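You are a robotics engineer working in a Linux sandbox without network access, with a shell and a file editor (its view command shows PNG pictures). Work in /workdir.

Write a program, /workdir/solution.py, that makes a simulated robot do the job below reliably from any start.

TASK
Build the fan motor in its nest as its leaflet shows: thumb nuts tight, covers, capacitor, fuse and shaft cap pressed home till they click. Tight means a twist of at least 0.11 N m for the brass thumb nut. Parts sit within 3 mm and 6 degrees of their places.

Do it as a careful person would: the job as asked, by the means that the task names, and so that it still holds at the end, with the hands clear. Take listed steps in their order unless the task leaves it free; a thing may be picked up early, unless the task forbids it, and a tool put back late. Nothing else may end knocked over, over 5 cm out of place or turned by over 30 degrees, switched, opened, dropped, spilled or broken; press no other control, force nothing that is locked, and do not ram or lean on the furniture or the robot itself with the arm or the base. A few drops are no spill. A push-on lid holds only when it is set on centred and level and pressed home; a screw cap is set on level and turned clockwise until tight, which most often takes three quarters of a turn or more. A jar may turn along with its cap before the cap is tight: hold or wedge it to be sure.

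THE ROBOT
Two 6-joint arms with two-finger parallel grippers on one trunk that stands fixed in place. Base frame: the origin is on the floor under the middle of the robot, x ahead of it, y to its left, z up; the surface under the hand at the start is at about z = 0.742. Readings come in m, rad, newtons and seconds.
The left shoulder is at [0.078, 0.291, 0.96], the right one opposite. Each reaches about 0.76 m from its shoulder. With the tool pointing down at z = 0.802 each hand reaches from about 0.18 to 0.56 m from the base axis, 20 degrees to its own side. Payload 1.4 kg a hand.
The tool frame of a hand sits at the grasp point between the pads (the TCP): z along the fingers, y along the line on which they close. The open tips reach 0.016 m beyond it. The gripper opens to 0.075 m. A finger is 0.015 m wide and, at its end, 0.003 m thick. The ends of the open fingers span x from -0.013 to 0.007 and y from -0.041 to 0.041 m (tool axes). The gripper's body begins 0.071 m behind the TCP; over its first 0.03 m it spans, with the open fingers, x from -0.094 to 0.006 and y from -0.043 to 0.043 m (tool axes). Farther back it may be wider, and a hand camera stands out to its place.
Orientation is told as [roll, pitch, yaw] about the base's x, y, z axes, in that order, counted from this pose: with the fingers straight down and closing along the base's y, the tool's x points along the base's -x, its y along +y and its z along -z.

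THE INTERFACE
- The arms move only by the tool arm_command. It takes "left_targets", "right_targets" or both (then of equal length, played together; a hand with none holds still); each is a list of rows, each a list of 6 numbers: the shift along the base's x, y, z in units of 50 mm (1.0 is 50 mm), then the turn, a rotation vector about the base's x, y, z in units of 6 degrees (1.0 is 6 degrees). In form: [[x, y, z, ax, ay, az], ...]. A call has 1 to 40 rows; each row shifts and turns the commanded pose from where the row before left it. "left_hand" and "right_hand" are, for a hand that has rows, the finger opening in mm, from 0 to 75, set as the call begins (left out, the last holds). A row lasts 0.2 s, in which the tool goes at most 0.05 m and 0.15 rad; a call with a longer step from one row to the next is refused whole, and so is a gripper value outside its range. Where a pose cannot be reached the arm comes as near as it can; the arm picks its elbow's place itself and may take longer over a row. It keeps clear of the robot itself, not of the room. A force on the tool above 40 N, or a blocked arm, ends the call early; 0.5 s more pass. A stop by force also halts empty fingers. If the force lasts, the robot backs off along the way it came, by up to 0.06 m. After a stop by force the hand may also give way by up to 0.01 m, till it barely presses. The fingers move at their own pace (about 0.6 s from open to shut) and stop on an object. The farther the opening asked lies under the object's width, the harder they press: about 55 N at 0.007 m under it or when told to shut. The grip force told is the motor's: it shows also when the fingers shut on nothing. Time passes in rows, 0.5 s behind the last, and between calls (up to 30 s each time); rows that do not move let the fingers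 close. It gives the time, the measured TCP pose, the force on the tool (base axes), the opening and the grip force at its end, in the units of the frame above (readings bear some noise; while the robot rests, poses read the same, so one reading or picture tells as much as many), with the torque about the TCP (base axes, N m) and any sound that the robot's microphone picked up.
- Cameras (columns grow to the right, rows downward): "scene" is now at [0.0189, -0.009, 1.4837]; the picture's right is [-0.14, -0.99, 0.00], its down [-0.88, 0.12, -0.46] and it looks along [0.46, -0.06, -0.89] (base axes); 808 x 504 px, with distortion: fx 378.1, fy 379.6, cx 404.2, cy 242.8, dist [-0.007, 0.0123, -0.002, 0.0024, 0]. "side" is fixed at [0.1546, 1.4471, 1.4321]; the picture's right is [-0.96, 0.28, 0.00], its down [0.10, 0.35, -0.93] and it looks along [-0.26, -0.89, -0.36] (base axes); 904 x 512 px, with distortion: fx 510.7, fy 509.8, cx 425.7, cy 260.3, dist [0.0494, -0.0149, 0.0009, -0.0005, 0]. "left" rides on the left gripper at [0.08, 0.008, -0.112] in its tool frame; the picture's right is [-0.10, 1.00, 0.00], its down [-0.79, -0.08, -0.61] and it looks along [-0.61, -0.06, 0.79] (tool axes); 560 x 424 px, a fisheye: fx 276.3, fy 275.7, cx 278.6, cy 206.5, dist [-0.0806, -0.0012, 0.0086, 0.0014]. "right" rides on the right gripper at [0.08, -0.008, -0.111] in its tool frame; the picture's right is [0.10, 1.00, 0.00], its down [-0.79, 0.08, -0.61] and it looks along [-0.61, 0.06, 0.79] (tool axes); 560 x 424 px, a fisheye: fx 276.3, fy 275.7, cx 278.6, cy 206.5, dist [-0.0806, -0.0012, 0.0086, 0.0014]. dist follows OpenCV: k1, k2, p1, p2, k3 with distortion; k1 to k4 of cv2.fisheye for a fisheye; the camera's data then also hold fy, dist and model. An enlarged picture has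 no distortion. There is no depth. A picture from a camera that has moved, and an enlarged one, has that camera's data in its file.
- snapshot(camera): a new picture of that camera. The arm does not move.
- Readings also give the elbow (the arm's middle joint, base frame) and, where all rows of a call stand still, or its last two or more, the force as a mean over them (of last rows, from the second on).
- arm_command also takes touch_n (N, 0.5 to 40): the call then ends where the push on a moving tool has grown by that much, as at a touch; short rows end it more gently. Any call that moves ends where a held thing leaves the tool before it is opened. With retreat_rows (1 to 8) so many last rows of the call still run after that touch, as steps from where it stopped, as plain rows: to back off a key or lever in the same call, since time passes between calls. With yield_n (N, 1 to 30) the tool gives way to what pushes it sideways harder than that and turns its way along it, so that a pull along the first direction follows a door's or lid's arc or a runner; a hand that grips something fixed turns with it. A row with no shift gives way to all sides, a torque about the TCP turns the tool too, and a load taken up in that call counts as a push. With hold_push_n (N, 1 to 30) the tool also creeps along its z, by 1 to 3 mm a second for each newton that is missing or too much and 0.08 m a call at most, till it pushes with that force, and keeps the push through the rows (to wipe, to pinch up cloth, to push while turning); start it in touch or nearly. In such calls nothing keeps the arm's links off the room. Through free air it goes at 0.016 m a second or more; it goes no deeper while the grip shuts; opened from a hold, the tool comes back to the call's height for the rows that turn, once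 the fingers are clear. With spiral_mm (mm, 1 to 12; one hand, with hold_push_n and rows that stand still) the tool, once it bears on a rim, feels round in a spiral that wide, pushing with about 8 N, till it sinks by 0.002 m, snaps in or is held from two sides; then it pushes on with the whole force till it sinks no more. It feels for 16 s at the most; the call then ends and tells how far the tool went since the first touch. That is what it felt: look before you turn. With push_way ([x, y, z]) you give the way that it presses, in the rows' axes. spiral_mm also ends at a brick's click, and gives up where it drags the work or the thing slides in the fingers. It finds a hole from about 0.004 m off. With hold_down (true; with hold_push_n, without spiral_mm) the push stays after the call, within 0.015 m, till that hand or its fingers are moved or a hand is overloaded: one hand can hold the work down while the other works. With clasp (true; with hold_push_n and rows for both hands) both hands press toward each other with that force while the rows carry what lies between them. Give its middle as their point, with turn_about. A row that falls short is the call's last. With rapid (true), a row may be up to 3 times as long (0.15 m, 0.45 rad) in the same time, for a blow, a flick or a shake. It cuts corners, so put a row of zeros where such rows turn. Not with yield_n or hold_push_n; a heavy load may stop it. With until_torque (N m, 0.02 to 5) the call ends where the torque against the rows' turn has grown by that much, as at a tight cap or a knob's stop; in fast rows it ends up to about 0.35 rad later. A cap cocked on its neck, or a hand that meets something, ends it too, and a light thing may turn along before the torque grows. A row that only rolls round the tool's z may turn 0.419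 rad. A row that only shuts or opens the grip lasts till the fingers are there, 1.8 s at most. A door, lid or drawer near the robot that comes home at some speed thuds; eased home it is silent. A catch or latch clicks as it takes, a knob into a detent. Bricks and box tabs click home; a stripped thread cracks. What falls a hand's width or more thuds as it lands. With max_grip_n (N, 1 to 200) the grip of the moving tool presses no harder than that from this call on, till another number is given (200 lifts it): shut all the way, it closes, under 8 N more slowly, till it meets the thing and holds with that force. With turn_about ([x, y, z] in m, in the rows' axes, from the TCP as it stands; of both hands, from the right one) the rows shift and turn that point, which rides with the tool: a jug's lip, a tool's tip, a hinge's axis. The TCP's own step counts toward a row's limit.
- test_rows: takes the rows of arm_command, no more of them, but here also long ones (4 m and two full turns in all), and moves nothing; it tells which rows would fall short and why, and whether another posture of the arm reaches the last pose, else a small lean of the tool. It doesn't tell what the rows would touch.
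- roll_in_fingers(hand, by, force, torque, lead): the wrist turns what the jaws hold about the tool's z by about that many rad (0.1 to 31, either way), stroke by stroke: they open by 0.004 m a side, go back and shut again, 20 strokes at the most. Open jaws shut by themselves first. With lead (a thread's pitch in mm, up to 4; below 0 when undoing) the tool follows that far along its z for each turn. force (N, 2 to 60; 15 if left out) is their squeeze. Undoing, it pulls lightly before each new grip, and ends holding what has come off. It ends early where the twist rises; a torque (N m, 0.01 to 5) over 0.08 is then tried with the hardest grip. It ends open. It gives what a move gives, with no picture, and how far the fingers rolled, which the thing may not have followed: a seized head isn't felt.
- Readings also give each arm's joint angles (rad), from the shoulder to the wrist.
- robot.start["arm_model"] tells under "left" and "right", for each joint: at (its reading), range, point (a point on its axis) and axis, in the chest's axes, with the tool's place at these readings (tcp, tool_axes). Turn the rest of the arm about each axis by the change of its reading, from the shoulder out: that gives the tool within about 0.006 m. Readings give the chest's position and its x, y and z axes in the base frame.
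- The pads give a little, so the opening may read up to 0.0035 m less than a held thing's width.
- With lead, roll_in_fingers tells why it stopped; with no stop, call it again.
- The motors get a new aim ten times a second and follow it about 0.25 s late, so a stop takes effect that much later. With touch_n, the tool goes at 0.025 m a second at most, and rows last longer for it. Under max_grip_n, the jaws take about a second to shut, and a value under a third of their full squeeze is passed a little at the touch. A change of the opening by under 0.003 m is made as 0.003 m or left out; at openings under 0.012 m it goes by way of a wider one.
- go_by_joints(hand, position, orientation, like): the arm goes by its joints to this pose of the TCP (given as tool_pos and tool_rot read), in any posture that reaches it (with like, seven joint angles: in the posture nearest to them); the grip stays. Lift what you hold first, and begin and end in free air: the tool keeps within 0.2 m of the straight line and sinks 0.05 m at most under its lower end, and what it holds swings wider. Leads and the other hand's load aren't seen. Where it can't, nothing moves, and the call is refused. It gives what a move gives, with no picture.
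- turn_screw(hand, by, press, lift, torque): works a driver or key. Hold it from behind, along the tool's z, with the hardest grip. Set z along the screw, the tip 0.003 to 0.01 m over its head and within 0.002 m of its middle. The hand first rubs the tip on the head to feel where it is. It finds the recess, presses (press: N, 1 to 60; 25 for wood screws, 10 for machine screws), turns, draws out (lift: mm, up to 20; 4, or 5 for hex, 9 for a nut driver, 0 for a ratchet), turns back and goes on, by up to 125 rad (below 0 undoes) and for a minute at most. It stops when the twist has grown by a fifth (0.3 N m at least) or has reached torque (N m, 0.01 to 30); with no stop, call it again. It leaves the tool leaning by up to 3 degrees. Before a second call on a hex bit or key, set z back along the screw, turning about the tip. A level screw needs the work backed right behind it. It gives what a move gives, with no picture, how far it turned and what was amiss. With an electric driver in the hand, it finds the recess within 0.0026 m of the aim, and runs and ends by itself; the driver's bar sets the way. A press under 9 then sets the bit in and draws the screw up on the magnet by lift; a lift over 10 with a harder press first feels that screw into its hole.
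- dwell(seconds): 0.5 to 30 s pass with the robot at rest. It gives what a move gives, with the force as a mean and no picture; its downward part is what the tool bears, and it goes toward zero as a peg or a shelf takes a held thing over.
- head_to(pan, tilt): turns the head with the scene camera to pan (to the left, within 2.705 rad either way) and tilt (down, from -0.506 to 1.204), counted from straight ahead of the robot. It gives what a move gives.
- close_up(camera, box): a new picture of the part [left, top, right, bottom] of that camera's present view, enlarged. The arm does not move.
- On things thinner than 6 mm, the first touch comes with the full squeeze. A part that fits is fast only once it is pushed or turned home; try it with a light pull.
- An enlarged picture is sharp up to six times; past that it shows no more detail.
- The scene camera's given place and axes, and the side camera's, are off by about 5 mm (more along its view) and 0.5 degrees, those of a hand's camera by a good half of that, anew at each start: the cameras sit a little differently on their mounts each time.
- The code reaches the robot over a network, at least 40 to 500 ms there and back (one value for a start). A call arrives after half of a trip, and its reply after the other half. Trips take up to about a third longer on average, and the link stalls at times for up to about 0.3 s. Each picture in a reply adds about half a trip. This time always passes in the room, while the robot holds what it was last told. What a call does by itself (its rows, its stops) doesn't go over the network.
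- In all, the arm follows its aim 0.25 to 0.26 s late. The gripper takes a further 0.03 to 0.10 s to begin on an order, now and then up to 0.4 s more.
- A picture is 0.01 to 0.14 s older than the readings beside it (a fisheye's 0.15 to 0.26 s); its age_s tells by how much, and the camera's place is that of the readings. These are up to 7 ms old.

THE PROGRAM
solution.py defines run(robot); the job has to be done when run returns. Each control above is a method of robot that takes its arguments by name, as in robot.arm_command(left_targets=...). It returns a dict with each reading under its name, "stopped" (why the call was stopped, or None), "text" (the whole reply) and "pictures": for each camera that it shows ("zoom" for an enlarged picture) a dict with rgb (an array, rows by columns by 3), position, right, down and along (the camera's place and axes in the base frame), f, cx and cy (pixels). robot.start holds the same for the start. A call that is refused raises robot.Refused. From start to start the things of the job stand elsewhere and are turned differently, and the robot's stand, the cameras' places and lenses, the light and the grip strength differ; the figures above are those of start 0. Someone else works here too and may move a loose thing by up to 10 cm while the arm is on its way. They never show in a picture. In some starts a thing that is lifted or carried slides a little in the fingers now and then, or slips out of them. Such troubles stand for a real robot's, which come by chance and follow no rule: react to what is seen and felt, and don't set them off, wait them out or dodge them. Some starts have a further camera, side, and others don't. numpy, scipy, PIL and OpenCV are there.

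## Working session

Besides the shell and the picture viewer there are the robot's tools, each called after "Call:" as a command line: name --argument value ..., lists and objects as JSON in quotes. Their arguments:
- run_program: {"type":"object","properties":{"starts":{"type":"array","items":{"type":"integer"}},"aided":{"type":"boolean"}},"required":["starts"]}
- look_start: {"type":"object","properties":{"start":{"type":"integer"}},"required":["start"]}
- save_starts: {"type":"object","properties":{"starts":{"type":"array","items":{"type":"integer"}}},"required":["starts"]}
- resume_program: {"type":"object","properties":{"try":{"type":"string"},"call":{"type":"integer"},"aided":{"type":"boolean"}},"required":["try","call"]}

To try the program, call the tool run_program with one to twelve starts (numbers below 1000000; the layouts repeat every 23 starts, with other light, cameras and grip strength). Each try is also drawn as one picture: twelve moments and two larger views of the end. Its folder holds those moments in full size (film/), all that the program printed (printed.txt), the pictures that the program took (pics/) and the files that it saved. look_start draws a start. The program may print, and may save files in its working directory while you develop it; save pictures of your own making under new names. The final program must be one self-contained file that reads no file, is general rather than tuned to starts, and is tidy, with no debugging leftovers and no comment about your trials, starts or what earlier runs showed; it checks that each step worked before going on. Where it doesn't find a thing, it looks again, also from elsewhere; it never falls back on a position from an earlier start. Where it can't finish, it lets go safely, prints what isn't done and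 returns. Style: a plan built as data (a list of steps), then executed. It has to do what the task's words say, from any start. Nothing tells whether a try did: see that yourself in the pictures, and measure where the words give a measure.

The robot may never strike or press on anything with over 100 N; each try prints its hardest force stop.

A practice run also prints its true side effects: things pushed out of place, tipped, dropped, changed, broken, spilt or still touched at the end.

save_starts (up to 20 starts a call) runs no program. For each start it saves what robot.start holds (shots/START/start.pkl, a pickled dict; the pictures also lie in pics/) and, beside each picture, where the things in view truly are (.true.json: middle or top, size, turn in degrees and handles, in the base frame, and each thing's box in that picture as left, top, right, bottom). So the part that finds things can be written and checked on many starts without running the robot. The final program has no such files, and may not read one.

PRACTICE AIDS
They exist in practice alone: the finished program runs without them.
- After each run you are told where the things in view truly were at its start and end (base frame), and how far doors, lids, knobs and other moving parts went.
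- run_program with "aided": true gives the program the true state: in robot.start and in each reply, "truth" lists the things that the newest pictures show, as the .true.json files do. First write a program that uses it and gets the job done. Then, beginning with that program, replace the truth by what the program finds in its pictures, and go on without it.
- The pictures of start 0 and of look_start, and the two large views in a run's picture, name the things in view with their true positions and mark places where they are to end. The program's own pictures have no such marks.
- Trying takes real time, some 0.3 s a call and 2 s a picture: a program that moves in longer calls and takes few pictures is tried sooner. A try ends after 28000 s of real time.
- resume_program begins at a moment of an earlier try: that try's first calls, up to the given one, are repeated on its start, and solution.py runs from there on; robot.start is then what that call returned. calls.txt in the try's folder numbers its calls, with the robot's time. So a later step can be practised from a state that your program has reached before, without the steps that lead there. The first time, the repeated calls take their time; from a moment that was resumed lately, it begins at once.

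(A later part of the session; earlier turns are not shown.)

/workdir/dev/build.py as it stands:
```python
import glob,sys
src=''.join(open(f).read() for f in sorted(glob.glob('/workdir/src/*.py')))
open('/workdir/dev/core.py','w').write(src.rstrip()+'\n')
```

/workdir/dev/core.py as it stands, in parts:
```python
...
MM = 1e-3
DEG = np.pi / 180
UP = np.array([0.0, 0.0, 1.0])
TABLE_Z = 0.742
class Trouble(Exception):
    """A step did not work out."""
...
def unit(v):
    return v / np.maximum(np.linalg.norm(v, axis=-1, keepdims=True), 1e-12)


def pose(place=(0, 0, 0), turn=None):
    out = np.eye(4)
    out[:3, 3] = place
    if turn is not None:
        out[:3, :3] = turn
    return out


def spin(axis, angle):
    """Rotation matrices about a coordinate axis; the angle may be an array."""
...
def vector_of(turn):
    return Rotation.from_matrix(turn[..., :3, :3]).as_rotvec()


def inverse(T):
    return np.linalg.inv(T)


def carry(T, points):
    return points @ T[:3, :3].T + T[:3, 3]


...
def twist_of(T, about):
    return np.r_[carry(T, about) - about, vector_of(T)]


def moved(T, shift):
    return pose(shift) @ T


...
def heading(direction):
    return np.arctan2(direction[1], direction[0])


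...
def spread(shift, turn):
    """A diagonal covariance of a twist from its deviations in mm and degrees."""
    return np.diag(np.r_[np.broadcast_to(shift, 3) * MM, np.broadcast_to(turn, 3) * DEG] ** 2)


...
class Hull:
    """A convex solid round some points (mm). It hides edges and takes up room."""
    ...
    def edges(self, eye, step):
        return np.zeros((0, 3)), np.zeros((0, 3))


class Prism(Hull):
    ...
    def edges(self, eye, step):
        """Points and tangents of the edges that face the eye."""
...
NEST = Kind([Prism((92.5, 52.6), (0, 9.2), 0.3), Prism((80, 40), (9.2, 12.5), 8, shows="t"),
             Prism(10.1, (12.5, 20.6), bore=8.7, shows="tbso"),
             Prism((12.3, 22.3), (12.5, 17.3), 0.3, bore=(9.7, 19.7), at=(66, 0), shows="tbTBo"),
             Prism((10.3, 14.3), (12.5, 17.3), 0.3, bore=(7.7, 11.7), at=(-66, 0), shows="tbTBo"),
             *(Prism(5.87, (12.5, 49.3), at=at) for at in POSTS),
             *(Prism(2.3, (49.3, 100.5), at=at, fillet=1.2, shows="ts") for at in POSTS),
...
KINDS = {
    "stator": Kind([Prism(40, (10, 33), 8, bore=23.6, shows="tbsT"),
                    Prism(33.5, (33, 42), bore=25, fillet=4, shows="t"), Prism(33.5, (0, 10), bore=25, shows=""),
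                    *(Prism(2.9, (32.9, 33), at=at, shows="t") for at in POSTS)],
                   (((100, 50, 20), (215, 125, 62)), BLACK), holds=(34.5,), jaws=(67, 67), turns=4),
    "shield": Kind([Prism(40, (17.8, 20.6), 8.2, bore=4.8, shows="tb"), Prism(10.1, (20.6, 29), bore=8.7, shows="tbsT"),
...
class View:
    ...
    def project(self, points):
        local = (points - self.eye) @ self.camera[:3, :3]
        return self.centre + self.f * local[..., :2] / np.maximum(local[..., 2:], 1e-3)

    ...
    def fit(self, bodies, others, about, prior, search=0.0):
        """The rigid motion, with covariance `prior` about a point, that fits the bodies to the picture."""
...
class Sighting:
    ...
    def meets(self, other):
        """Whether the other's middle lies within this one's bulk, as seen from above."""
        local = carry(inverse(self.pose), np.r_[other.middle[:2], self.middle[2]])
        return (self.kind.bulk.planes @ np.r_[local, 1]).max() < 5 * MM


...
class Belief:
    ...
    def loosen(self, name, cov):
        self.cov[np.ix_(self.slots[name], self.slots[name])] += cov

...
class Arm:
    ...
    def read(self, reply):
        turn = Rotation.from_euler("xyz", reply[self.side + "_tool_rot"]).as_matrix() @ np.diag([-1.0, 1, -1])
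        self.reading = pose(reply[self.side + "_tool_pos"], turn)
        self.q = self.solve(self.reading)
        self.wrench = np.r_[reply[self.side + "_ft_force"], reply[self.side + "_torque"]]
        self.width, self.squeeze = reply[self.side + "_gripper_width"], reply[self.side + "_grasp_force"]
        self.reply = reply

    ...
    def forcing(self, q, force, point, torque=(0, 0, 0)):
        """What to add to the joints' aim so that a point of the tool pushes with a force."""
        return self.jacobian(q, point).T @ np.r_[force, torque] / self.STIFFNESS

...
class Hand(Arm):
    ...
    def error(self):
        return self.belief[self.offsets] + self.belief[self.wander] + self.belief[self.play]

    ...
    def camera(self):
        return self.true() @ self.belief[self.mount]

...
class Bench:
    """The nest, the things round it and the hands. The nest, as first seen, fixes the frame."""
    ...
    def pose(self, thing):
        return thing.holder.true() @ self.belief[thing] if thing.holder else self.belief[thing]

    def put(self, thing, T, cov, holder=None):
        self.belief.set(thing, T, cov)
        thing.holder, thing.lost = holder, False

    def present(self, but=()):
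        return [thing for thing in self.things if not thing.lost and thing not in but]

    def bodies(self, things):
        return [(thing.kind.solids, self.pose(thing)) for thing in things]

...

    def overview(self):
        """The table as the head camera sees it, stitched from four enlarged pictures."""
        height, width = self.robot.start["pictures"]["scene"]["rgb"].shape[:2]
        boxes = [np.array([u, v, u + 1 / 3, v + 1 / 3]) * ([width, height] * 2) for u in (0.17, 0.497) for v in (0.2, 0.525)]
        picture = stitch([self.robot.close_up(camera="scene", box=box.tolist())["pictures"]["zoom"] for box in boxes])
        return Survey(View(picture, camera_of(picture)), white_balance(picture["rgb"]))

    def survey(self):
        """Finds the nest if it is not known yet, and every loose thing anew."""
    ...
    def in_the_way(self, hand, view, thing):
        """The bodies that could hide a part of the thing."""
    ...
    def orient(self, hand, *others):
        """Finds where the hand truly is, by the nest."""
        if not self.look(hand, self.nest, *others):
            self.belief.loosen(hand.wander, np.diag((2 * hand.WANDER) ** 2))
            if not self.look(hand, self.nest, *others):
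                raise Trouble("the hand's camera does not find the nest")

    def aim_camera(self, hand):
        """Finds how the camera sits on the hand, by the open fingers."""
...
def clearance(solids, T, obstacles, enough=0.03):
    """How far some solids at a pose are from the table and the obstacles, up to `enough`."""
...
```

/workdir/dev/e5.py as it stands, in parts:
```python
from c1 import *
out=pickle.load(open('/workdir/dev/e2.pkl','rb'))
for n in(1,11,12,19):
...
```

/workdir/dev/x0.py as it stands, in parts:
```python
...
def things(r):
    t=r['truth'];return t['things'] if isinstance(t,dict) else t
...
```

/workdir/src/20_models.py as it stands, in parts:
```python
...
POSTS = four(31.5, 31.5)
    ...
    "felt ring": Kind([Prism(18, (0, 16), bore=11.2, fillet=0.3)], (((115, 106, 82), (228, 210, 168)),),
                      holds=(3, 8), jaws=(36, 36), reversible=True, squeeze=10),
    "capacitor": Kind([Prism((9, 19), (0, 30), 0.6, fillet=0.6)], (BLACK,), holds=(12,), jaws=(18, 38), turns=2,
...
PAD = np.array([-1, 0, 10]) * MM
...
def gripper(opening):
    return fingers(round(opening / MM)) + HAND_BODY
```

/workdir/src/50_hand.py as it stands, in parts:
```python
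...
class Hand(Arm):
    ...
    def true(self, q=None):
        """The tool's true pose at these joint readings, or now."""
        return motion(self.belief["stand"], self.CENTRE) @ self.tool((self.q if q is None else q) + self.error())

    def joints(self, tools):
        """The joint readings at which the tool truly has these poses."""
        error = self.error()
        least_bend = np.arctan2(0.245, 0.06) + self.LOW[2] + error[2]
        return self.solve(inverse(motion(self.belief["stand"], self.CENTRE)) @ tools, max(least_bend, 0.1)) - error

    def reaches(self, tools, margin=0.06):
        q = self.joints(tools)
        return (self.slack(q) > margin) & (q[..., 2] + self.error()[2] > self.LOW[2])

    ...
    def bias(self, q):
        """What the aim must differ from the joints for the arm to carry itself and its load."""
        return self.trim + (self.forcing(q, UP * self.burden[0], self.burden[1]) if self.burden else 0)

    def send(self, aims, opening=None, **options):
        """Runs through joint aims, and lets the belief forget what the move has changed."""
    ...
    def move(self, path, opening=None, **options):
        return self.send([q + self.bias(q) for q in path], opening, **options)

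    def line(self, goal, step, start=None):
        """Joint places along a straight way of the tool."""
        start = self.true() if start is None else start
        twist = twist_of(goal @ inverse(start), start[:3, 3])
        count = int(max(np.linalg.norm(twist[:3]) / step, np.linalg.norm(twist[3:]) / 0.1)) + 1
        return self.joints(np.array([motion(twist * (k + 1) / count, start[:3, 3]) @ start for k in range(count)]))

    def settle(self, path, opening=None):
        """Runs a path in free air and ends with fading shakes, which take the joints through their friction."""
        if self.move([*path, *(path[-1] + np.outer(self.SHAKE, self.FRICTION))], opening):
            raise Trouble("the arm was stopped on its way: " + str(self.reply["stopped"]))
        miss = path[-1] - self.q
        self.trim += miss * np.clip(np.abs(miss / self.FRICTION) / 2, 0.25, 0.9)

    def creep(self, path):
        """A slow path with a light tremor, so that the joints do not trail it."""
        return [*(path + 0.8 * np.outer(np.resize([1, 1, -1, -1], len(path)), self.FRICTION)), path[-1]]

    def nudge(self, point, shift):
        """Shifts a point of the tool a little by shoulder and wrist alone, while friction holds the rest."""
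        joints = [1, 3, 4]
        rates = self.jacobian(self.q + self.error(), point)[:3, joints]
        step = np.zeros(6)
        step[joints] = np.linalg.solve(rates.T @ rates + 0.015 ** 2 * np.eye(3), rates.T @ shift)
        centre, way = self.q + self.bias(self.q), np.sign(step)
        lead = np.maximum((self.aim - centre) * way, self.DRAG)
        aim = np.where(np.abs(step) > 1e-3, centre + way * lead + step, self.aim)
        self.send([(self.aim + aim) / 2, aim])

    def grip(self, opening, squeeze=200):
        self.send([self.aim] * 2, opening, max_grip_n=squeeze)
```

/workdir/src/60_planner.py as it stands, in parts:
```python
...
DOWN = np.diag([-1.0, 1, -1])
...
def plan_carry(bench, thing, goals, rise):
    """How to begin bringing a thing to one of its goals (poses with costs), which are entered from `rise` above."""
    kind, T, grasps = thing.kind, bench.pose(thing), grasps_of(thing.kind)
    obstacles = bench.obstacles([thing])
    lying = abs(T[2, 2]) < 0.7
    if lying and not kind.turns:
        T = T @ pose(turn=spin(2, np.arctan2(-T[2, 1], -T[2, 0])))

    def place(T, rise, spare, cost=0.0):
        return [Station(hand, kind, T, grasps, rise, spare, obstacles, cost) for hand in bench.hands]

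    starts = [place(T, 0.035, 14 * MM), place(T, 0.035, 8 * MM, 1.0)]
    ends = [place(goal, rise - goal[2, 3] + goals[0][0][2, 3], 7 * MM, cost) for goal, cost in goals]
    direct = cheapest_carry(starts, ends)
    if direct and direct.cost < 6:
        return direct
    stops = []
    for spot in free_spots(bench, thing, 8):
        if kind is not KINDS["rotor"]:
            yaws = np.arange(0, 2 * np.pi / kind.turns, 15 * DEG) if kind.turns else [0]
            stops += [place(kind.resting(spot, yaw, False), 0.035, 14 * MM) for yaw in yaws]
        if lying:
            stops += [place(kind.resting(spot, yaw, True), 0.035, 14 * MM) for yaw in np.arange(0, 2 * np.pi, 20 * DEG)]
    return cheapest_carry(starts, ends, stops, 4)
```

View /workdir/pics/a.png

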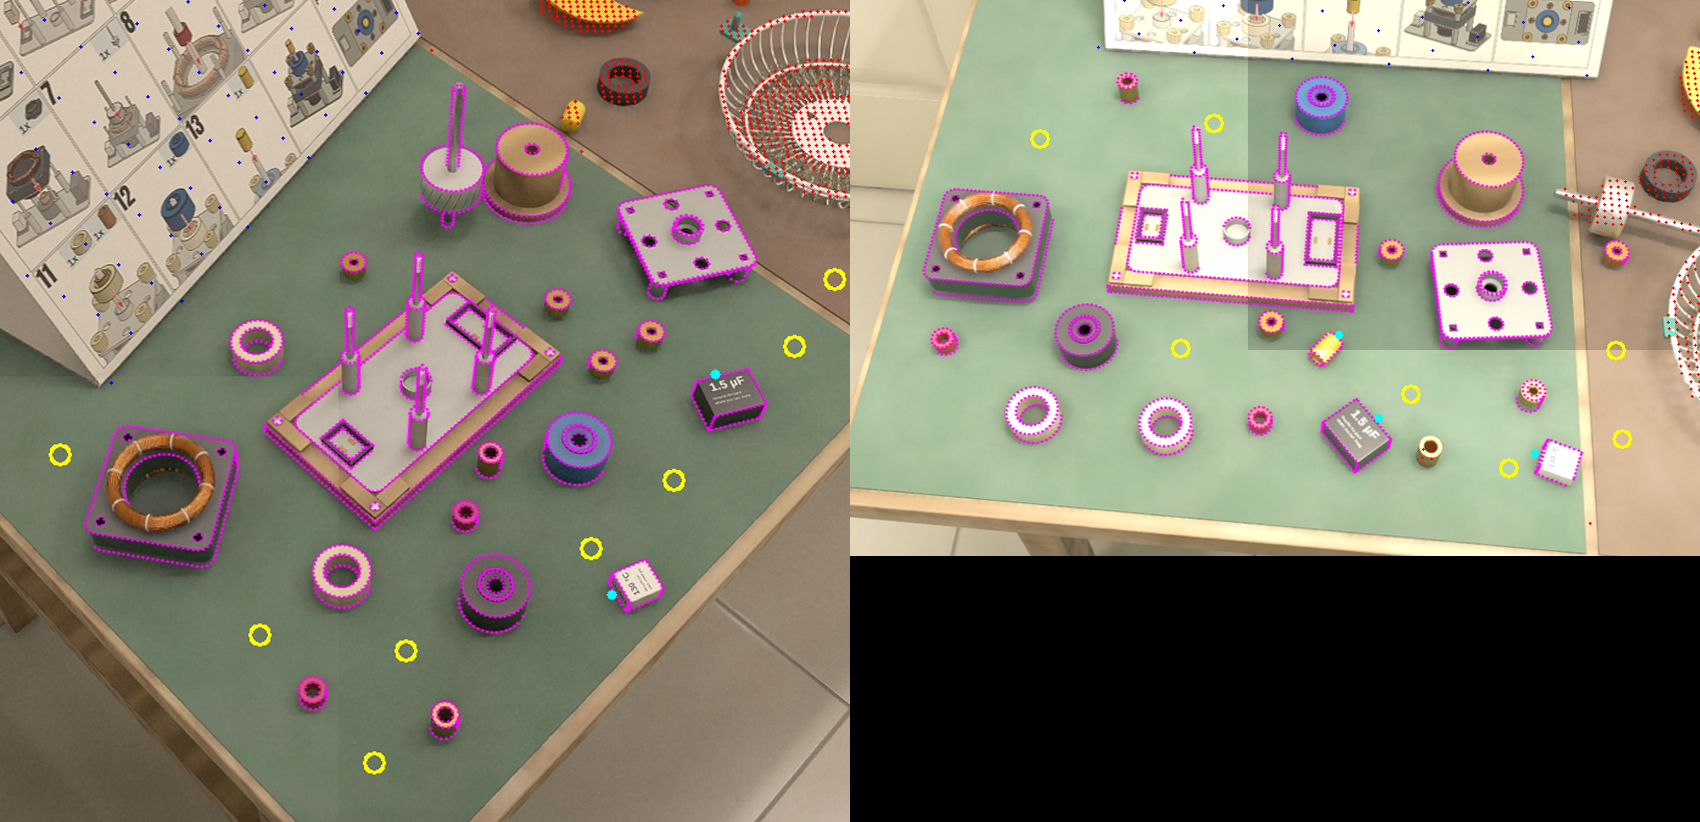

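```bash
cd /workdir
cat > src/65_travel.py <<'E'


# ---------------------------------------------------------------- getting about

def route(bench, hand, goal, opening):
    """Joint places from here to the goal's that keep the hand and its load off everything."""
    solids = gripper(max(opening or 0, hand.width))
    solids += [Hull(carry(bench.belief[thing], thing.kind.corners) / MM) for thing in bench.things if thing.holder is hand]
    obstacles = bench.obstacles()
    ends = [hand.true(), hand.true(goal)]
    gaps = [clearance(solids, T, obstacles) for T in ends]

    def by_way_of(height, back):
        vias = [moved(T, UP * max(height - T[2, 3], 0) + back * unit((hand.base - T[:3, 3]) * [1, 1, 0])) for T in ends]
        knots = [hand.q, *np.clip(hand.joints(np.array(vias)), hand.LOW + 0.05, hand.HIGH - 0.05), goal]
        return np.vstack([np.linspace(a, b, int(np.abs(b - a).max() / 0.01) + 2)[1:] for a, b in zip(knots, knots[1:])])

    def paced(path):
        """The path in steps that are short near its ends, and how far each lies from the ends."""
        tools = hand.true(np.r_[[hand.q], path])
        turns = np.linalg.norm(vector_of(tools[1:, :3, :3] @ tools[:-1, :3, :3].transpose(0, 2, 1)), axis=1)
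        way = np.cumsum(np.maximum(np.linalg.norm(np.diff(tools[:, :3, 3], axis=0), axis=1), 0.3 * turns))
        pace = np.clip(0.008 + 0.4 * np.minimum(way, way[-1] - way), 0, 0.037)
        rows = np.cumsum(np.diff(way, prepend=0) / pace)
        picks = np.searchsorted(rows, np.linspace(0, rows[-1], int(rows[-1]) + 2)[1:]).clip(0, len(path) - 1)
        return path[picks], np.c_[way, way[-1] - way][picks]

    lowest = min(T[2, 3] for T in ends)
    paths = [paced(by_way_of(lowest + rise, back)) for rise in np.arange(0, 0.25, 0.03) for back in (0, 0.04, 0.1)]
    best = np.inf, None
    for path, away in sorted(paths, key=lambda one: len(one[0])):
        harm = 0
        for T, need in zip(hand.true(path), np.minimum((gaps + 0.25 * away).min(1) - 2 * MM, 0.025)):
            harm += max(0, need - clearance(solids, T, obstacles)) ** 2
            if harm > best[0]:
                break
        if harm < best[0]:
            best = harm, path
        if harm == 0:
            break
    return best[1]


def travel(bench, hand, tool, opening=None):
    """Takes the hand through free air to a pose, with the other hand out of the way."""
    for other in bench.hands:
        if other is not hand:
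            park(bench, other)
    hand.settle(route(bench, hand, hand.joints(tool), opening), opening)


def park(bench, hand):
    if np.abs(hand.q - hand.rest).max() > 0.1:
        hand.move(route(bench, hand, hand.rest, None))


def viewpoints(hand, point, distance):
    """Tool poses within reach from which the hand's camera looks at a point from this far, with their swivel."""
    radial = heading(point - hand.base)
    found = []
    for swivel, pitch in itertools.product(np.arange(-1.2, 1.3, 0.3), np.arange(-0.2, 0.9, 0.1)):
        turn = spin(2, radial + swivel) @ spin(1, -pitch) @ DOWN
        mount = hand.belief[hand.mount]
        tool = pose(point - turn @ (mount[:3, 3] + mount[:3, 2] * distance), turn)
        if hand.reaches(tool, 0.12):
            found.append((swivel, pitch, tool))
    return found


def calibrate(bench, hand):
    """Learns the arm's errors from a few views of the nest."""
    if hand.calibrated:
        return
    hand.settle([hand.rest], 75 * MM)
    bench.aim_camera(hand)
    top = max(carry(bench.pose(thing), thing.kind.corners)[:, 2].max() for thing in bench.present())
    for swivel, pitch, distance in ((0, 0, 0.34), (-1, 0.4, 0.3), (1, 0.1, 0.3), (0, 0.7, 0.28)):
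        views = [view for extra in (0, 0.04, 0.08) for view in viewpoints(hand, bench.pose(bench.nest)[:3, 3], distance + extra)
                 if view[2][2, 3] > top + (0.05 if hand.calibrated else 0.07)]
        if views:
            travel(bench, hand, min(views, key=lambda view: abs(view[0] - swivel) + abs(view[1] - pitch))[2], 50 * MM)
            bench.orient(hand)
            hand.calibrated = True
E
cat > src/70_skills.py <<'E'


# ---------------------------------------------------------------- taking and setting down

IN_HAND = spread((1.5, 0.4, 1.5), (1, 3, 1))


def standoff(kind, grasp):
    """How far back along the fingers the hand is clear of a thing that it is to take."""
    return np.clip(0.03 - carry(inverse(grasp), kind.corners)[:, 2].min(), 0.035, 0.09)


def take(bench, thing, plan):
    """Grips a thing as planned and lifts it."""
    hand, kind = plan.hand, thing.kind
    back = pose(-UP * standoff(kind, plan.grasp))
    travel(bench, hand, bench.pose(thing) @ plan.grasp @ back, plan.opening)
    for _ in range(3):
        if not bench.look(hand, thing, doubt=bench.ON_TABLE * 4, margin=20 * MM):
            raise Trouble(f"the {thing.name} is not where it was")
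        over = bench.pose(thing) @ plan.grasp @ back
        if np.linalg.norm((over - hand.true())[:3, 3]) < 3 * MM:
            break
        hand.settle(hand.line(over, 0.01))
    hand.glide(bench.pose(thing) @ plan.grasp)
    hand.home_in(PAD, carry(bench.pose(thing) @ plan.grasp, PAD), 0.8 * MM)
    hand.grip(0, kind.squeeze)
    if not -5 * MM < hand.width - plan.width < 2 * MM:
        let_go(bench, hand, plan.opening, 0.035)
        raise Trouble(f"the fingers did not close on the {thing.name}")
    held = inverse(hand.true()) @ bench.pose(thing)
    middle = carry(held, kind.middle)
    bench.put(thing, moved(held, [0, -middle[1], 0]), IN_HAND, hand)
    hand.burden = kind.weight, middle
    hand.settle(hand.line(moved(hand.true(), UP * 0.035), 0.008))
    check_hold(bench, hand, thing)


def check_hold(bench, hand, thing):
    if not bench.look(hand, thing, doubt=IN_HAND * 9):
        raise Trouble(f"the {thing.name} is not in the fingers")


def let_go(bench, hand, opening, rise, doubt=spread(0.7, 1)):
    """Opens the fingers and draws the hand straight up."""
    for thing in bench.things:
        if thing.holder is hand:
            bench.put(thing, bench.pose(thing), doubt)
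    hand.burden = None
    hand.send([hand.q + hand.bias(hand.q)] * 2)
    hand.grip(opening)
    hand.glide(moved(hand.true(), UP * rise))


def set_aside(bench, thing, plan):
    """Sets a held thing down on the mat, for a better grasp."""
    hand, kind = plan.hand, thing.kind
    goal = plan.tool @ inverse(plan.grasp)
    travel(bench, hand, moved(goal, UP * 0.02) @ inverse(bench.belief[thing]))
    bench.belief.loosen(thing, IN_HAND)
    check_hold(bench, hand, thing)
    hand.glide(moved(goal, -UP * 4 * MM) @ inverse(bench.belief[thing]))
    let_go(bench, hand, plan.width + 14 * MM, 0.035)
    T = bench.pose(thing)
    bench.put(thing, moved(goal, (T - goal)[:3, 3] * [1, 1, 0]), bench.ON_TABLE)


def fetch(bench, thing, goals, rise):
    """Gets a thing into a hand, so that it can be brought to one of its goals."""
    for _ in range(6):
        plan = plan_carry(bench, thing, goals, rise)
        if plan is None:
            raise Trouble(f"no grasp brings the {thing.name} to its place")
        if not plan.hand.calibrated:
            calibrate(bench, plan.hand)
            continue
        take(bench, thing, plan)
        if plan.final:
            return plan
        set_aside(bench, thing, plan)
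    raise Trouble(f"the {thing.name} was taken up too often")


# ---------------------------------------------------------------- fitting a part

class Fitting:
    """A held part on its way down into its seat."""

    OFFSETS = [np.zeros(3), *(spin(2, 2.4 * k)[:, 0] * 0.55 * MM * np.sqrt(k) for k in range(1, 14))]

    def __init__(self, bench, thing, step, plan):
        self.bench, self.thing, self.step, self.plan, self.hand = bench, thing, step, plan, plan.hand
        self.goal = plan.tool @ inverse(plan.grasp)
        self.guide = next((one for one in bench.things[::-1] if one.built and one.name == step.guide), bench.nest)

    def foot(self):
        return self.bench.pose(self.thing)[:3, 3]

    def target(self, height, guided=False):
        """The place of the part's foot at a height over the table; if guided, on the axis of the part that it meets."""
        place = np.r_[self.goal[:2, 3], TABLE_Z + height]
        if guided and self.guide is not self.bench.nest:
            place[:2] = carry(self.bench.pose(self.guide), UP * self.guide.kind.height)[:2]
        return place

    def tool(self, place):
        return pose(place, self.goal[:3, :3]) @ inverse(self.bench.belief[self.thing])

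    def look(self, place):
        bench = self.bench
        bench.orient(self.hand, *[one for one in bench.present([bench.nest]) if one.built and one.kind.radius > 0.05])
        points = np.r_[carry(bench.pose(self.thing), self.thing.kind.corners), [place - UP * 0.015]]
        if not bench.look(self.hand, self.thing, self.guide, doubt=IN_HAND * 9, points=points):
            raise Trouble(f"the {self.thing.name} is not in the fingers")

    def steer(self, place, within):
        self.hand.home_in(self.bench.belief[self.thing][:3, 3], place, within)

    def line_up(self, gate, guided):
        for _ in range(4):
            self.look(self.target(gate, guided))
            over = self.target(gate + 8 * MM, guided)
            tilt = np.linalg.norm(vector_of(self.bench.pose(self.thing) @ inverse(self.goal)))
            if np.linalg.norm(self.foot() - over) < 3 * MM and tilt < 1.2 * DEG:
                break
            self.hand.settle(self.hand.line(self.tool(over), 0.01))

    def enter(self, gate, depth, guided):
        """Finds the way in at a gate, and goes down to a height below it."""
        hand = self.hand
        for offset in self.OFFSETS:
            self.steer(self.target(gate + 2 * MM, guided) + offset, 0.5 * MM)
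            if not offset.any():
                self.look(self.target(gate, guided))
            place = self.target(gate + 1.5 * MM, guided) + offset
            self.steer(place, 0.25 * MM)
            hand.nudge(self.bench.belief[self.thing][:3, 3], place - UP * 5 * MM - self.foot())
            deep = self.tool(np.r_[place[:2], TABLE_Z + depth - 6 * MM])
            hand.glide(deep)
            if self.foot()[2] > TABLE_Z + (gate + depth) / 2:
                hand.wiggle(deep)
            if self.foot()[2] < TABLE_Z + (gate + depth) / 2:
                return
            hand.glide(self.tool(self.target(gate + 4 * MM, guided)))
        raise Trouble(f"the {self.thing.name} does not go in")

    def run(self):
        bench, hand, gates = self.bench, self.hand, np.array(self.step.gates) * MM
        end = self.goal[2, 3] - TABLE_Z
        travel(bench, hand, self.tool(self.target(max(gates[0], end) + 14 * MM, True)))
        bench.belief.loosen(self.thing, IN_HAND / 4)
        self.line_up(max(gates[0], end), True)
        for k, (gate, below) in enumerate(zip(gates, [*gates[1:] + 10 * MM, -1])):
            if gate > end + MM:
                self.enter(gate, max(gate - 10 * MM, end), k == 0)
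                hand.glide(self.tool(self.target(max(below, end - 6 * MM))))


def fit_part(bench, thing, step):
    seat = bench.pose(bench.nest) @ pose(np.array(step.seat) * MM)
    seat[2, 3] = TABLE_Z + step.seat[2] * MM
    goals = [(moved(seat, UP * drop * MM), drop / 3) for drop in step.drops]
    rise = (step.gates[0] - step.seat[2] + 14) * MM
    plan = fetch(bench, thing, goals, rise)
    hand = plan.hand
    fitting = Fitting(bench, thing, step, plan)
    fitting.run()
    if step.click:
        hand.press(bench.belief[thing][:3, 3], 27)
    let_go(bench, hand, min(plan.width + 7 * MM, 75 * MM), rise + 0.01)
    bench.put(thing, pose(seat[:3, 3], fitting.goal[:3, :3]), spread((0.8, 0.8, 2), (2, 2, 1)))
    hand.settle([hand.q])
    bench.orient(hand)
    thing.built = True
    if not bench.look(hand, thing, doubt=spread(3, 6)):
        raise Trouble(f"the {thing.name} is not in its seat")
E
cat > src/90_plan.py <<'E'


# ---------------------------------------------------------------- the plan

@dataclass
class Step:
    part: str
    seat: tuple             # where its foot ends, in the nest's frame (mm)
    gates: tuple            # heights of its foot at which it has to find a way in (mm)
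    guide: str = "nest"     # what it meets at the first gate
    drops: tuple = (0,)     # how far over its seat it may be let go, where the fingers cannot follow (mm)
    click: bool = False


PLAN = [
    Step("fuse", (-66, 0, 12.5), (17.3,), click=True),
    Step("capacitor", (66, 0, 12.5), (17.3,), click=True),
    Step("bush", (0, 0, 12.5), (20.6,), drops=(0, 3)),
    Step("felt ring", (0, 0, 12.5), (32.5, 20.6), drops=(0, 3, 6, 10, 14)),
    Step("black cover", (0, 0, 12.5), (28.5,), "felt ring", drops=(0, 3, 6, 10), click=True),
    Step("spacer", (0, 0, 36.1), (37.5,)),
    Step("stator", (0, 0, 39.3), (90.5,)),
    Step("rotor", (0, 0, 12.5), (48.5,), "spacer"),
    Step("spacer", (0, 0, 72.5), (147.5,), "rotor", drops=(0, 4, 8)),
    Step("shield", (0, 0, 72.5), (129.7, 100.5), "rotor"),
    *(Step("nut", (x, y, 97), (100.5,)) for x, y in POSTS),
    Step("bush", (0, 0, 93), (147.5, 101.5), "rotor"),
    Step("felt ring", (0, 0, 93), (113, 101.5)),
    Step("blue cover", (0, 0, 93), (125, 109), "rotor", click=True),
    Step("shaft cap", (0, 0, 135), (147.5,), "rotor", click=True),
]


def prepare(robot):
    bench = Bench(robot, [step.part for step in PLAN])
    for hand in bench.hands:
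        hand.move([hand.rest])
    bench.survey()
    return bench


def perform(bench, step):
    nest = bench.pose(bench.nest)[:3, 3]
    loose = [thing for thing in bench.present() if thing.name == step.part and not thing.built]
    fit_part(bench, min(loose, key=lambda thing: np.linalg.norm(bench.pose(thing)[:3, 3] - nest)), step)


def run(robot):
    bench = prepare(robot)
    for step in PLAN:
        perform(bench, step)
E
python - <<'E'
s=open('/workdir/src/50_hand.py').read()
a=s.index('    def creep(');b=s.index('    def nudge(')
s=s[:a]+'''    def glide(self, tool, step=4 * MM):
        """Goes slowly and straight, with a light tremor so that the joints do not trail."""
        path = self.line(tool, step)
        return self.move([*(path + 0.8 * np.outer(np.resize([1, 1, -1, -1], len(path)), self.FRICTION)), path[-1]])

    def wiggle(self, tool):
        """Strains toward a pose while circling sideways."""
        q = self.joints(tool)
        pushes = [spin(2, k * 0.8)[:, 0] * size for k, size in enumerate(np.r_[np.linspace(1, 4, 18), 3, 2, 1, 0])]
        self.move([q + self.forcing(q, push, PAD) for push in pushes])

    def press(self, point, force):
        """Pushes a point of the tool straight down with a force, and eases off again."""
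        q, point = self.q, np.array(point)
        for shares in (np.linspace(0.1, 1, 10), np.linspace(1, 0.1, 5)):
            self.move([q + self.forcing(q, -UP * force * share, point) for share in shares])

    def home_in(self, point, place, within):
        for _ in range(5):
            miss = place - carry(self.true(), point)
            if np.linalg.norm(miss * [1, 1, 0.4]) < within:
                break
            self.nudge(point, miss)

'''+s[b:]
open('/workdir/src/50_hand.py','w').write(s)
s=open('/workdir/src/60_planner.py').read()
s=s.replace('''        T = T @ pose(turn=spin(2, np.arctan2(-T[2, 1], -T[2, 0])))
''','''        T = bench.belief.values[thing] = T @ pose(turn=spin(2, np.arctan2(-T[2, 1], -T[2, 0])))
''')
open('/workdir/src/60_planner.py','w').write(s)
s=open('/workdir/src/20_models.py').read()
s=s.replace("holds=(3, 8), jaws=(36, 36)","holds=(8, 11), jaws=(36, 36)")
open('/workdir/src/20_models.py','w').write(s)
E
python dev/build.py
cat > dev/p3.py <<'E'
# offline planner test: ideal placement of each step
from p1 import *
for n in map(int,sys.argv[1:]):
    B=bench(n);out=[]
    for st in PLAN:
        t0=time.time();L=[t for t in B.present() if t.name==st.part and not t.built]
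        seat=B.pose(B.nest)@pose(np.array(st.seat)*MM)
        if not L:
            t=next(t for t in B.things if t.name==st.part and not t.built);out.append(st.part+':lost')
        else:
            t=L[0];goals=[(moved(seat,UP*d*MM),d/3) for d in st.drops];s=st.part[:7]+':'
            for _ in range(5):
                p=plan_carry(B,t,goals,(st.gates[0]-st.seat[2]+14)*MM)
                if p is None:s+='NONE';break
                pit=lambda T:np.arctan2(-T[2,0],-T[2,2])/DEG
                s+='%s%.0f>%.0f'%(p.hand.side[0],pit(B.pose(t)@p.grasp),pit(p.tool))
                if p.final:s+=' d%.0f c%.1f'%((p.goal-seat)[2,3]/MM,p.cost);break
                B.put(t,p.tool@inverse(p.grasp),B.ON_TABLE);s+=','
            out.append(s+(' %.0fs'%(time.time()-t0) if time.time()-t0>3 else ''))
        B.put(t,seat,spread(1,1));t.built=True
    print(n,' | '.join(out))
E
cd dev; (python p3.py 0 3 > /tmp/a.txt 2>&1 & python p3.py 4 19 > /tmp/b.txt 2>&1; wait); cat /tmp/a.txt /tmp/b.txt
```

```text
0 fuse:r10>10,r-38>52,l28>28 d0 c3.2 | capacit:r2>2,r-34>56 d0 c6.7 | bush:l20>20 d0 c2.8 | felt ri:l-16>-16 d10 c8.9 4s | black c:l-20>-20 d6 c8.7 5s | spacer:l16>16 d0 c2.9 | stator:l28>28 d0 c3.3 | rotor:r12>12 d0 c2.5 | spacer:r16>16 d0 c2.6 | shield:r28>28 d0 c3.3 | nut:r12>12 d0 c2.6 | nut:r20>20 d0 c2.7 | nut:l40>40 d0 c6.8 | nut:r8>8 d0 c2.7 | bush:l16>16 d0 c2.8 | felt ri:r16>16 d0 c2.6 | blue co:l12>12 d0 c2.6 | shaft c:r18>18,l-30>60 d0 c6.4
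3 fuse:l2>2,l-38>52 d0 c6.8 | capacit:r2>2,r-34>56 d0 c6.7 | bush:r20>20 d0 c2.8 | felt ri:r-16>-16 d10 c9.0 | black c:r-20>-20 d6 c8.6 3s | spacer:l28>28 d0 c3.4 | stator:l28>28 d0 c3.3 | rotor:r36>36 d0 c3.5 | spacer:r16>16 d0 c2.7 | shield:r28>28 d0 c3.2 | nut:r16>16 d0 c2.6 | nut:r24>24 d0 c2.8 | nut:r12>12 d0 c2.5 | nut:r28>28 d0 c3.0 | bush:l28>28 d0 c3.2 | felt ri:l24>24 d0 c2.8 | blue co:r16>16 d0 c2.7 | shaft c:r-6>84 d0 c7.6
4 fuse:NONE | capacit:r2>2,r-38>52,r12>12 d0 c2.8 | bush:r16>16 d0 c2.9 | felt ri:r-16>-16 d10 c10.7 3s | black c:r56>56 d0 c9.5 3s | spacer:r16>16 d0 c2.9 | stator:r28>28 d0 c3.2 | rotor:r-21>68 d0 c6.1 | spacer:r12>12 d0 c2.6 | shield:r28>28 d0 c3.2 | nut:r12>12 d0 c2.5 | nut:r12>12 d0 c2.5 | nut:r12>12 d0 c2.6 | nut:r16>16 d0 c2.6 | bush:r32>32 d0 c3.6 | felt ri:r12>12 d0 c2.6 | blue co:r12>12 d0 c2.5 | shaft c:NONE
19 fuse:NONE | capacit:NONE | bush:l20>20 d0 c2.8 | felt ri:l-16>-16 d10 c9.0 | black c:l-20>-20 d6 c8.7 | spacer:l36>36 d0 c4.5 | stator:l28>28 d0 c3.3 | rotor:l80>80 d0 c12.9 | spacer:l20>20 d0 c2.7 | shield:l44>44 d0 c5.1 | nut:l24>24 d0 c2.8 | nut:l28>28 d0 c3.1 | nut:r36>36 d0 c3.7 | nut:r40>40 d0 c3.8 | bush:l20>20 d0 c2.9 | felt ri:l16>16 d0 c2.6 | blue co:l20>20 d0 c2.8 | shaft c:l14>14,l-30>60 d0 c6.4
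```

```bash
cd /workdir && cat > dev/harness.py <<'E'
"""dev harness: logging, overlays, state pickles"""
import sys,os,pickle,io,types,traceback,time
sys.path.insert(0,'/workdir/dev')
import numpy as np,cv2
np.set_printoptions(precision=1,suppress=True,linewidth=200)
C=types.ModuleType('core');sys.modules['core']=C
_src=open('/workdir/dev/core.py').read();open('core_used.py','w').write(_src);exec(compile(_src,os.path.abspath('core_used.py'),'exec'),C.__dict__)
from core import *
G=types.SimpleNamespace(n=0,t=0,B=None,R=None,truth=None,on=True,hook=None)
LOG=open('log.txt','w',buffering=1)
def log(*a): print(G.n,'%.0fs'%G.t,*a,file=LOG)
class Proxy:
    def __init__(s,r): s._r=r;s.start=r.start;s.Refused=r.Refused
    def __getattr__(s,k):
        f=getattr(s._r,k)
        def g(**kw):
            G.n+=1;r=f(**kw);G.t=r.get('time_s',G.t);G.last=r
            if r.get('truth'):G.truth=r['truth']
            if r.get('stopped'):log('STOPPED',r['stopped'])
            extra={k:v for k,v in r.items() if 'sound' in k or 'heard' in k}
            t=r.get('text','')
            for line in t.split('\n'):
                if any(w in line for w in('sound','click','thud','crack','heard')):log('SOUND',line[:200]);break
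            return r
        return g
class P(pickle.Pickler):
    def persistent_id(s,o):
        if isinstance(o,Proxy):return 'robot'
        if isinstance(o,C.Kind):return next(k for k,v in {**KINDS,'nest':NEST}.items() if v is o)
        if isinstance(o,C.View):return 'none'
class U(pickle.Unpickler):
    def persistent_load(s,k): return G.R if k=='robot' else None if k=='none' else {**KINDS,'nest':NEST}[k]
def save(tag,*st):
    with open(f'state_{tag}_{G.n}.pkl','wb') as f:P(f).dump((G.n,G.B,st))
def load(path):
    G.n,G.B,st=U(open(path,'rb')).load();return st
def rel(T):
    N=G.B.pose(G.B.nest);L=inverse(N)@T;p=L[:3,3]/MM;p[2]=(T[2,3]-TABLE_Z)/MM
    return 'at %s tilt %s yaw %.1f'%(p,np.degrees(L[:2,2]),np.degrees(np.arctan2(L[1,0],L[0,0])))
def held(h): return next((t for t in G.B.things if t.holder is h),None) if G.B else None
def wrapm(cls,name,after=None,before=None):
    f=getattr(cls,name)
    def g(*a,**k):
        x=before(*a,**k) if before else None
        r=f(*a,**k)
        if after:after(r,x,*a,**k)
        return r
    setattr(cls,name,g)
def a_send(r,x,h,aims,*a,**k):
    if G.B is None or G.B.nest.lost:return
    t=held(h);who=[f.name for f in traceback.extract_stack()[:-2] if f.name not in('g','move','send')][-2:]
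    log(' ',h.side[0],'.'.join(who),len(aims),rel(G.B.pose(t)) if t else 'tcp %s'%(h.true()[:3,3]/MM),'F',h.wrench[:3],'w%.1f g%.0f'%(h.width/MM,h.squeeze))
wrapm(C.Hand,'send',a_send)
def a_fit(r,x,*a,**k): G.fit=r
wrapm(C.View,'fit',a_fit)
def a_study(r,x,B,h,V,t,*a,**k):
    f=G.fit;tw=twist_of(f.motion,f.about)
    log('   see',t.name,'ok' if r else 'NO','sup %.2f n%d'%(f.support,f.count),'d',tw[:3]/MM,tw[3:]/DEG,rel(B.pose(t)) if t is not B.nest else '')
    if not hasattr(V,'im'):V.im=(255*(V.rgb/255.)**.75).astype(np.uint8);pickle.dump((dict(rgb=None,f=V.f,cx=V.centre[0],cy=V.centre[1]),V.camera,h.true(),h.width,t.name,x),open(f'v_{G.n}.pkl','wb'));cv2.imwrite(f'raw_{G.n}.png',V.rgb[...,::-1])
    cam=V.camera;V.camera=h.camera()
    Pt,_=V.edges([(t.kind.solids,B.pose(t))],B.in_the_way(h,V,t),8)
    for u in V.project(Pt):cv2.circle(V.im,tuple(int(round(x*16)) for x in u),18,((255,0,255) if t.holder else (0,255,255)) if r else (255,0,0),-1,cv2.LINE_AA,4)
    V.camera=cam;cv2.imwrite(f'look_{G.n}.jpg',V.im[::-1,::-1,::-1])
wrapm(C.Bench,'study',a_study,lambda B,h,V,t,*a,**k:B.pose(t))
def a_plan(p,x,B,t,*a,**k):
    pit=lambda T:np.arctan2(-T[2,0],-T[2,2])/DEG
    log('PLAN',t.name,p and '%s pitch %.0f>%.0f final %s cost %.1f open %.0f goal %s'%(p.hand.side,pit(B.pose(t)@p.grasp),pit(p.tool),p.final,p.cost,p.opening/MM,rel(p.goal)))
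wrapm(C,'plan_carry',a_plan)
def a_over(S,x,B):
    G.S=S;cv2.imwrite(f'over_{G.n}.png',S.view.rgb[...,::-1])
wrapm(C.Bench,'overview',a_over)
def a_survey(r,x,B,*a,**k):
    G.B=B;log('SURVEY lost',[t.name for t in B.things if t.lost])
    V=G.S.view;im=V.rgb.copy()
    for u in V.project(V.edges(B.bodies(B.present()),(),4)[0]):cv2.circle(im,tuple(int(round(x*16)) for x in u),10,(255,0,255),-1,cv2.LINE_AA,4)
    cv2.imwrite(f'survey_{G.n}.jpg',im[...,::-1])
wrapm(C.Bench,'survey',a_survey)
wrapm(C.Bench,'aim_camera',lambda r,x,B,h:log('mount',r,'%.2f'%G.fit.support,twist_of(G.fit.motion,G.fit.about)*1e3))
def a_cal(r,x,B,h): log('offsets',h.side,h.error()*1e3,'trim',h.trim*1e3)
wrapm(C,'calibrate',a_cal)
def go(robot,steps,state=None,extra=None):
    G.R=Proxy(robot)
    try:
        if state: load(state)
        else: G.B=C.prepare(G.R)
        for k in steps:
            save('s%02d'%k);log('==== STEP',k,PLAN[k].part);C.perform(G.B,PLAN[k])
        save('s%02d'%(k+1) if len(steps) else 'x')
        if extra:extra(G.B)
        print('done',G.n,'calls')
    except Exception as e:
        log(traceback.format_exc());print('FAIL at call',G.n,repr(e)[:200])
E
cat > solution.py <<'E'
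import sys;sys.path.insert(0,'/workdir/dev')
from harness import *
def run(robot): go(robot,[2,3,4,5,6,7])
E
cat > dev/v.py <<'E'
# contact sheet of look_N.jpg: v.py RUN n n n  (prefix r for raw)
import sys,cv2,glob,numpy as np
d=glob.glob(f'/workdir/runs/{sys.argv[1]}*')[0];S=int(sys.argv[2]);ims=[]
for n in sys.argv[3:]:
    if n[0]=='r':im=(255*(cv2.imread(f'{d}/raw_{n[1:]}.png')[::-1,::-1]/255.)**.75).astype(np.uint8)
    else:im=cv2.imread(f'{d}/look_{n}.jpg')
    im=cv2.resize(im,(S,S),interpolation=cv2.INTER_AREA);cv2.putText(im,n,(4,16),0,.55,(0,255,255),2);ims.append(im)
c=min(len(ims),1700//S)
while len(ims)%c:ims.append(ims[0]*0)
cv2.imwrite('/workdir/pics/a.png',np.vstack([np.hstack(ims[k:k+c]) for k in range(0,len(ims),c)]))
E
```

```text
(no output)
```

Call:
run_program --starts '[0]'

```text
start 0: the program ran to its end; ended at 309 s after 209 calls; force stops 0; side effects: mo bush1 is still touched; picture: runs/010_start0/film.png
truly, at the start (base frame, m): stator middle [0.415, 0.197, 0.763], turned 93.0 degrees; rotor middle [0.228, -0.089, 0.809], turned 179.0 degrees; front motor shield middle [0.378, -0.149, 0.756], turned -91.0 degrees; bronze bush middle [0.33, 0.227, 0.752], turned -24.0 degrees; felt ring middle [0.327, 0.165, 0.75], turned 34.0 degrees; red spacer middle [0.456, -0.113, 0.748], turned -16.0 degrees; bronze bush middle [0.535, 0.214, 0.752], turned -158.0 degrees; felt ring middle [0.258, 0.174, 0.75], turned -10.0 degrees; red spacer middle [0.49, 0.253, 0.748], turned -175.0 degrees; brass thumb nut middle [0.524, 0.01, 0.749], turned 156.0 degrees; brass thumb nut middle [0.532, -0.271, 0.749], turned -44.0 degrees; brass thumb nut middle [0.5, -0.114, 0.749], turned 82.0 degrees; brass thumb nut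 middle [0.311, -0.07, 0.749], turned 128.0 degrees; black bearing cover middle [0.31, 0.086, 0.754], turned -167.0 degrees; blue bearing cover middle [0.259, -0.18, 0.754], turned 12.0 degrees; black capacitor middle [0.289, 0.002, 0.751], turned 65.0 degrees
truly, at the end (base frame, m): stator middle [0.415, 0.197, 0.763], turned 93.0 degrees; rotor middle [0.228, -0.089, 0.809], turned 179.0 degrees; front motor shield middle [0.378, -0.149, 0.756], turned -91.0 degrees; bronze bush middle [0.33, 0.227, 0.752], turned -24.0 degrees; felt ring middle [0.327, 0.165, 0.75], turned 34.0 degrees; red spacer middle [0.456, -0.113, 0.748], turned -16.0 degrees; bronze bush middle [0.443, 0.013, 0.772], turned 166.0 degrees; felt ring middle [0.258, 0.174, 0.75], turned -10.0 degrees; red spacer middle [0.49, 0.253, 0.748], turned -175.0 degrees; brass thumb nut middle [0.524, 0.01, 0.749], turned 156.0 degrees; brass thumb nut middle [0.532, -0.271, 0.749], turned -44.0 degrees; brass thumb nut middle [0.5, -0.114, 0.749], turned 82.0 degrees; brass thumb nut middle [0.311, -0.07, 0.749], turned 128.0 degrees; black bearing cover middle [0.31, 0.086, 0.754], turned -167.0 degrees; blue bearing cover middle [0.259, -0.18, 0.754], turned 12.0 degrees; black capacitor middle [0.289, 0.002, 0.751], turned 65.0 degrees
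FAIL at call 209 Trouble('the bush does not go in')
```

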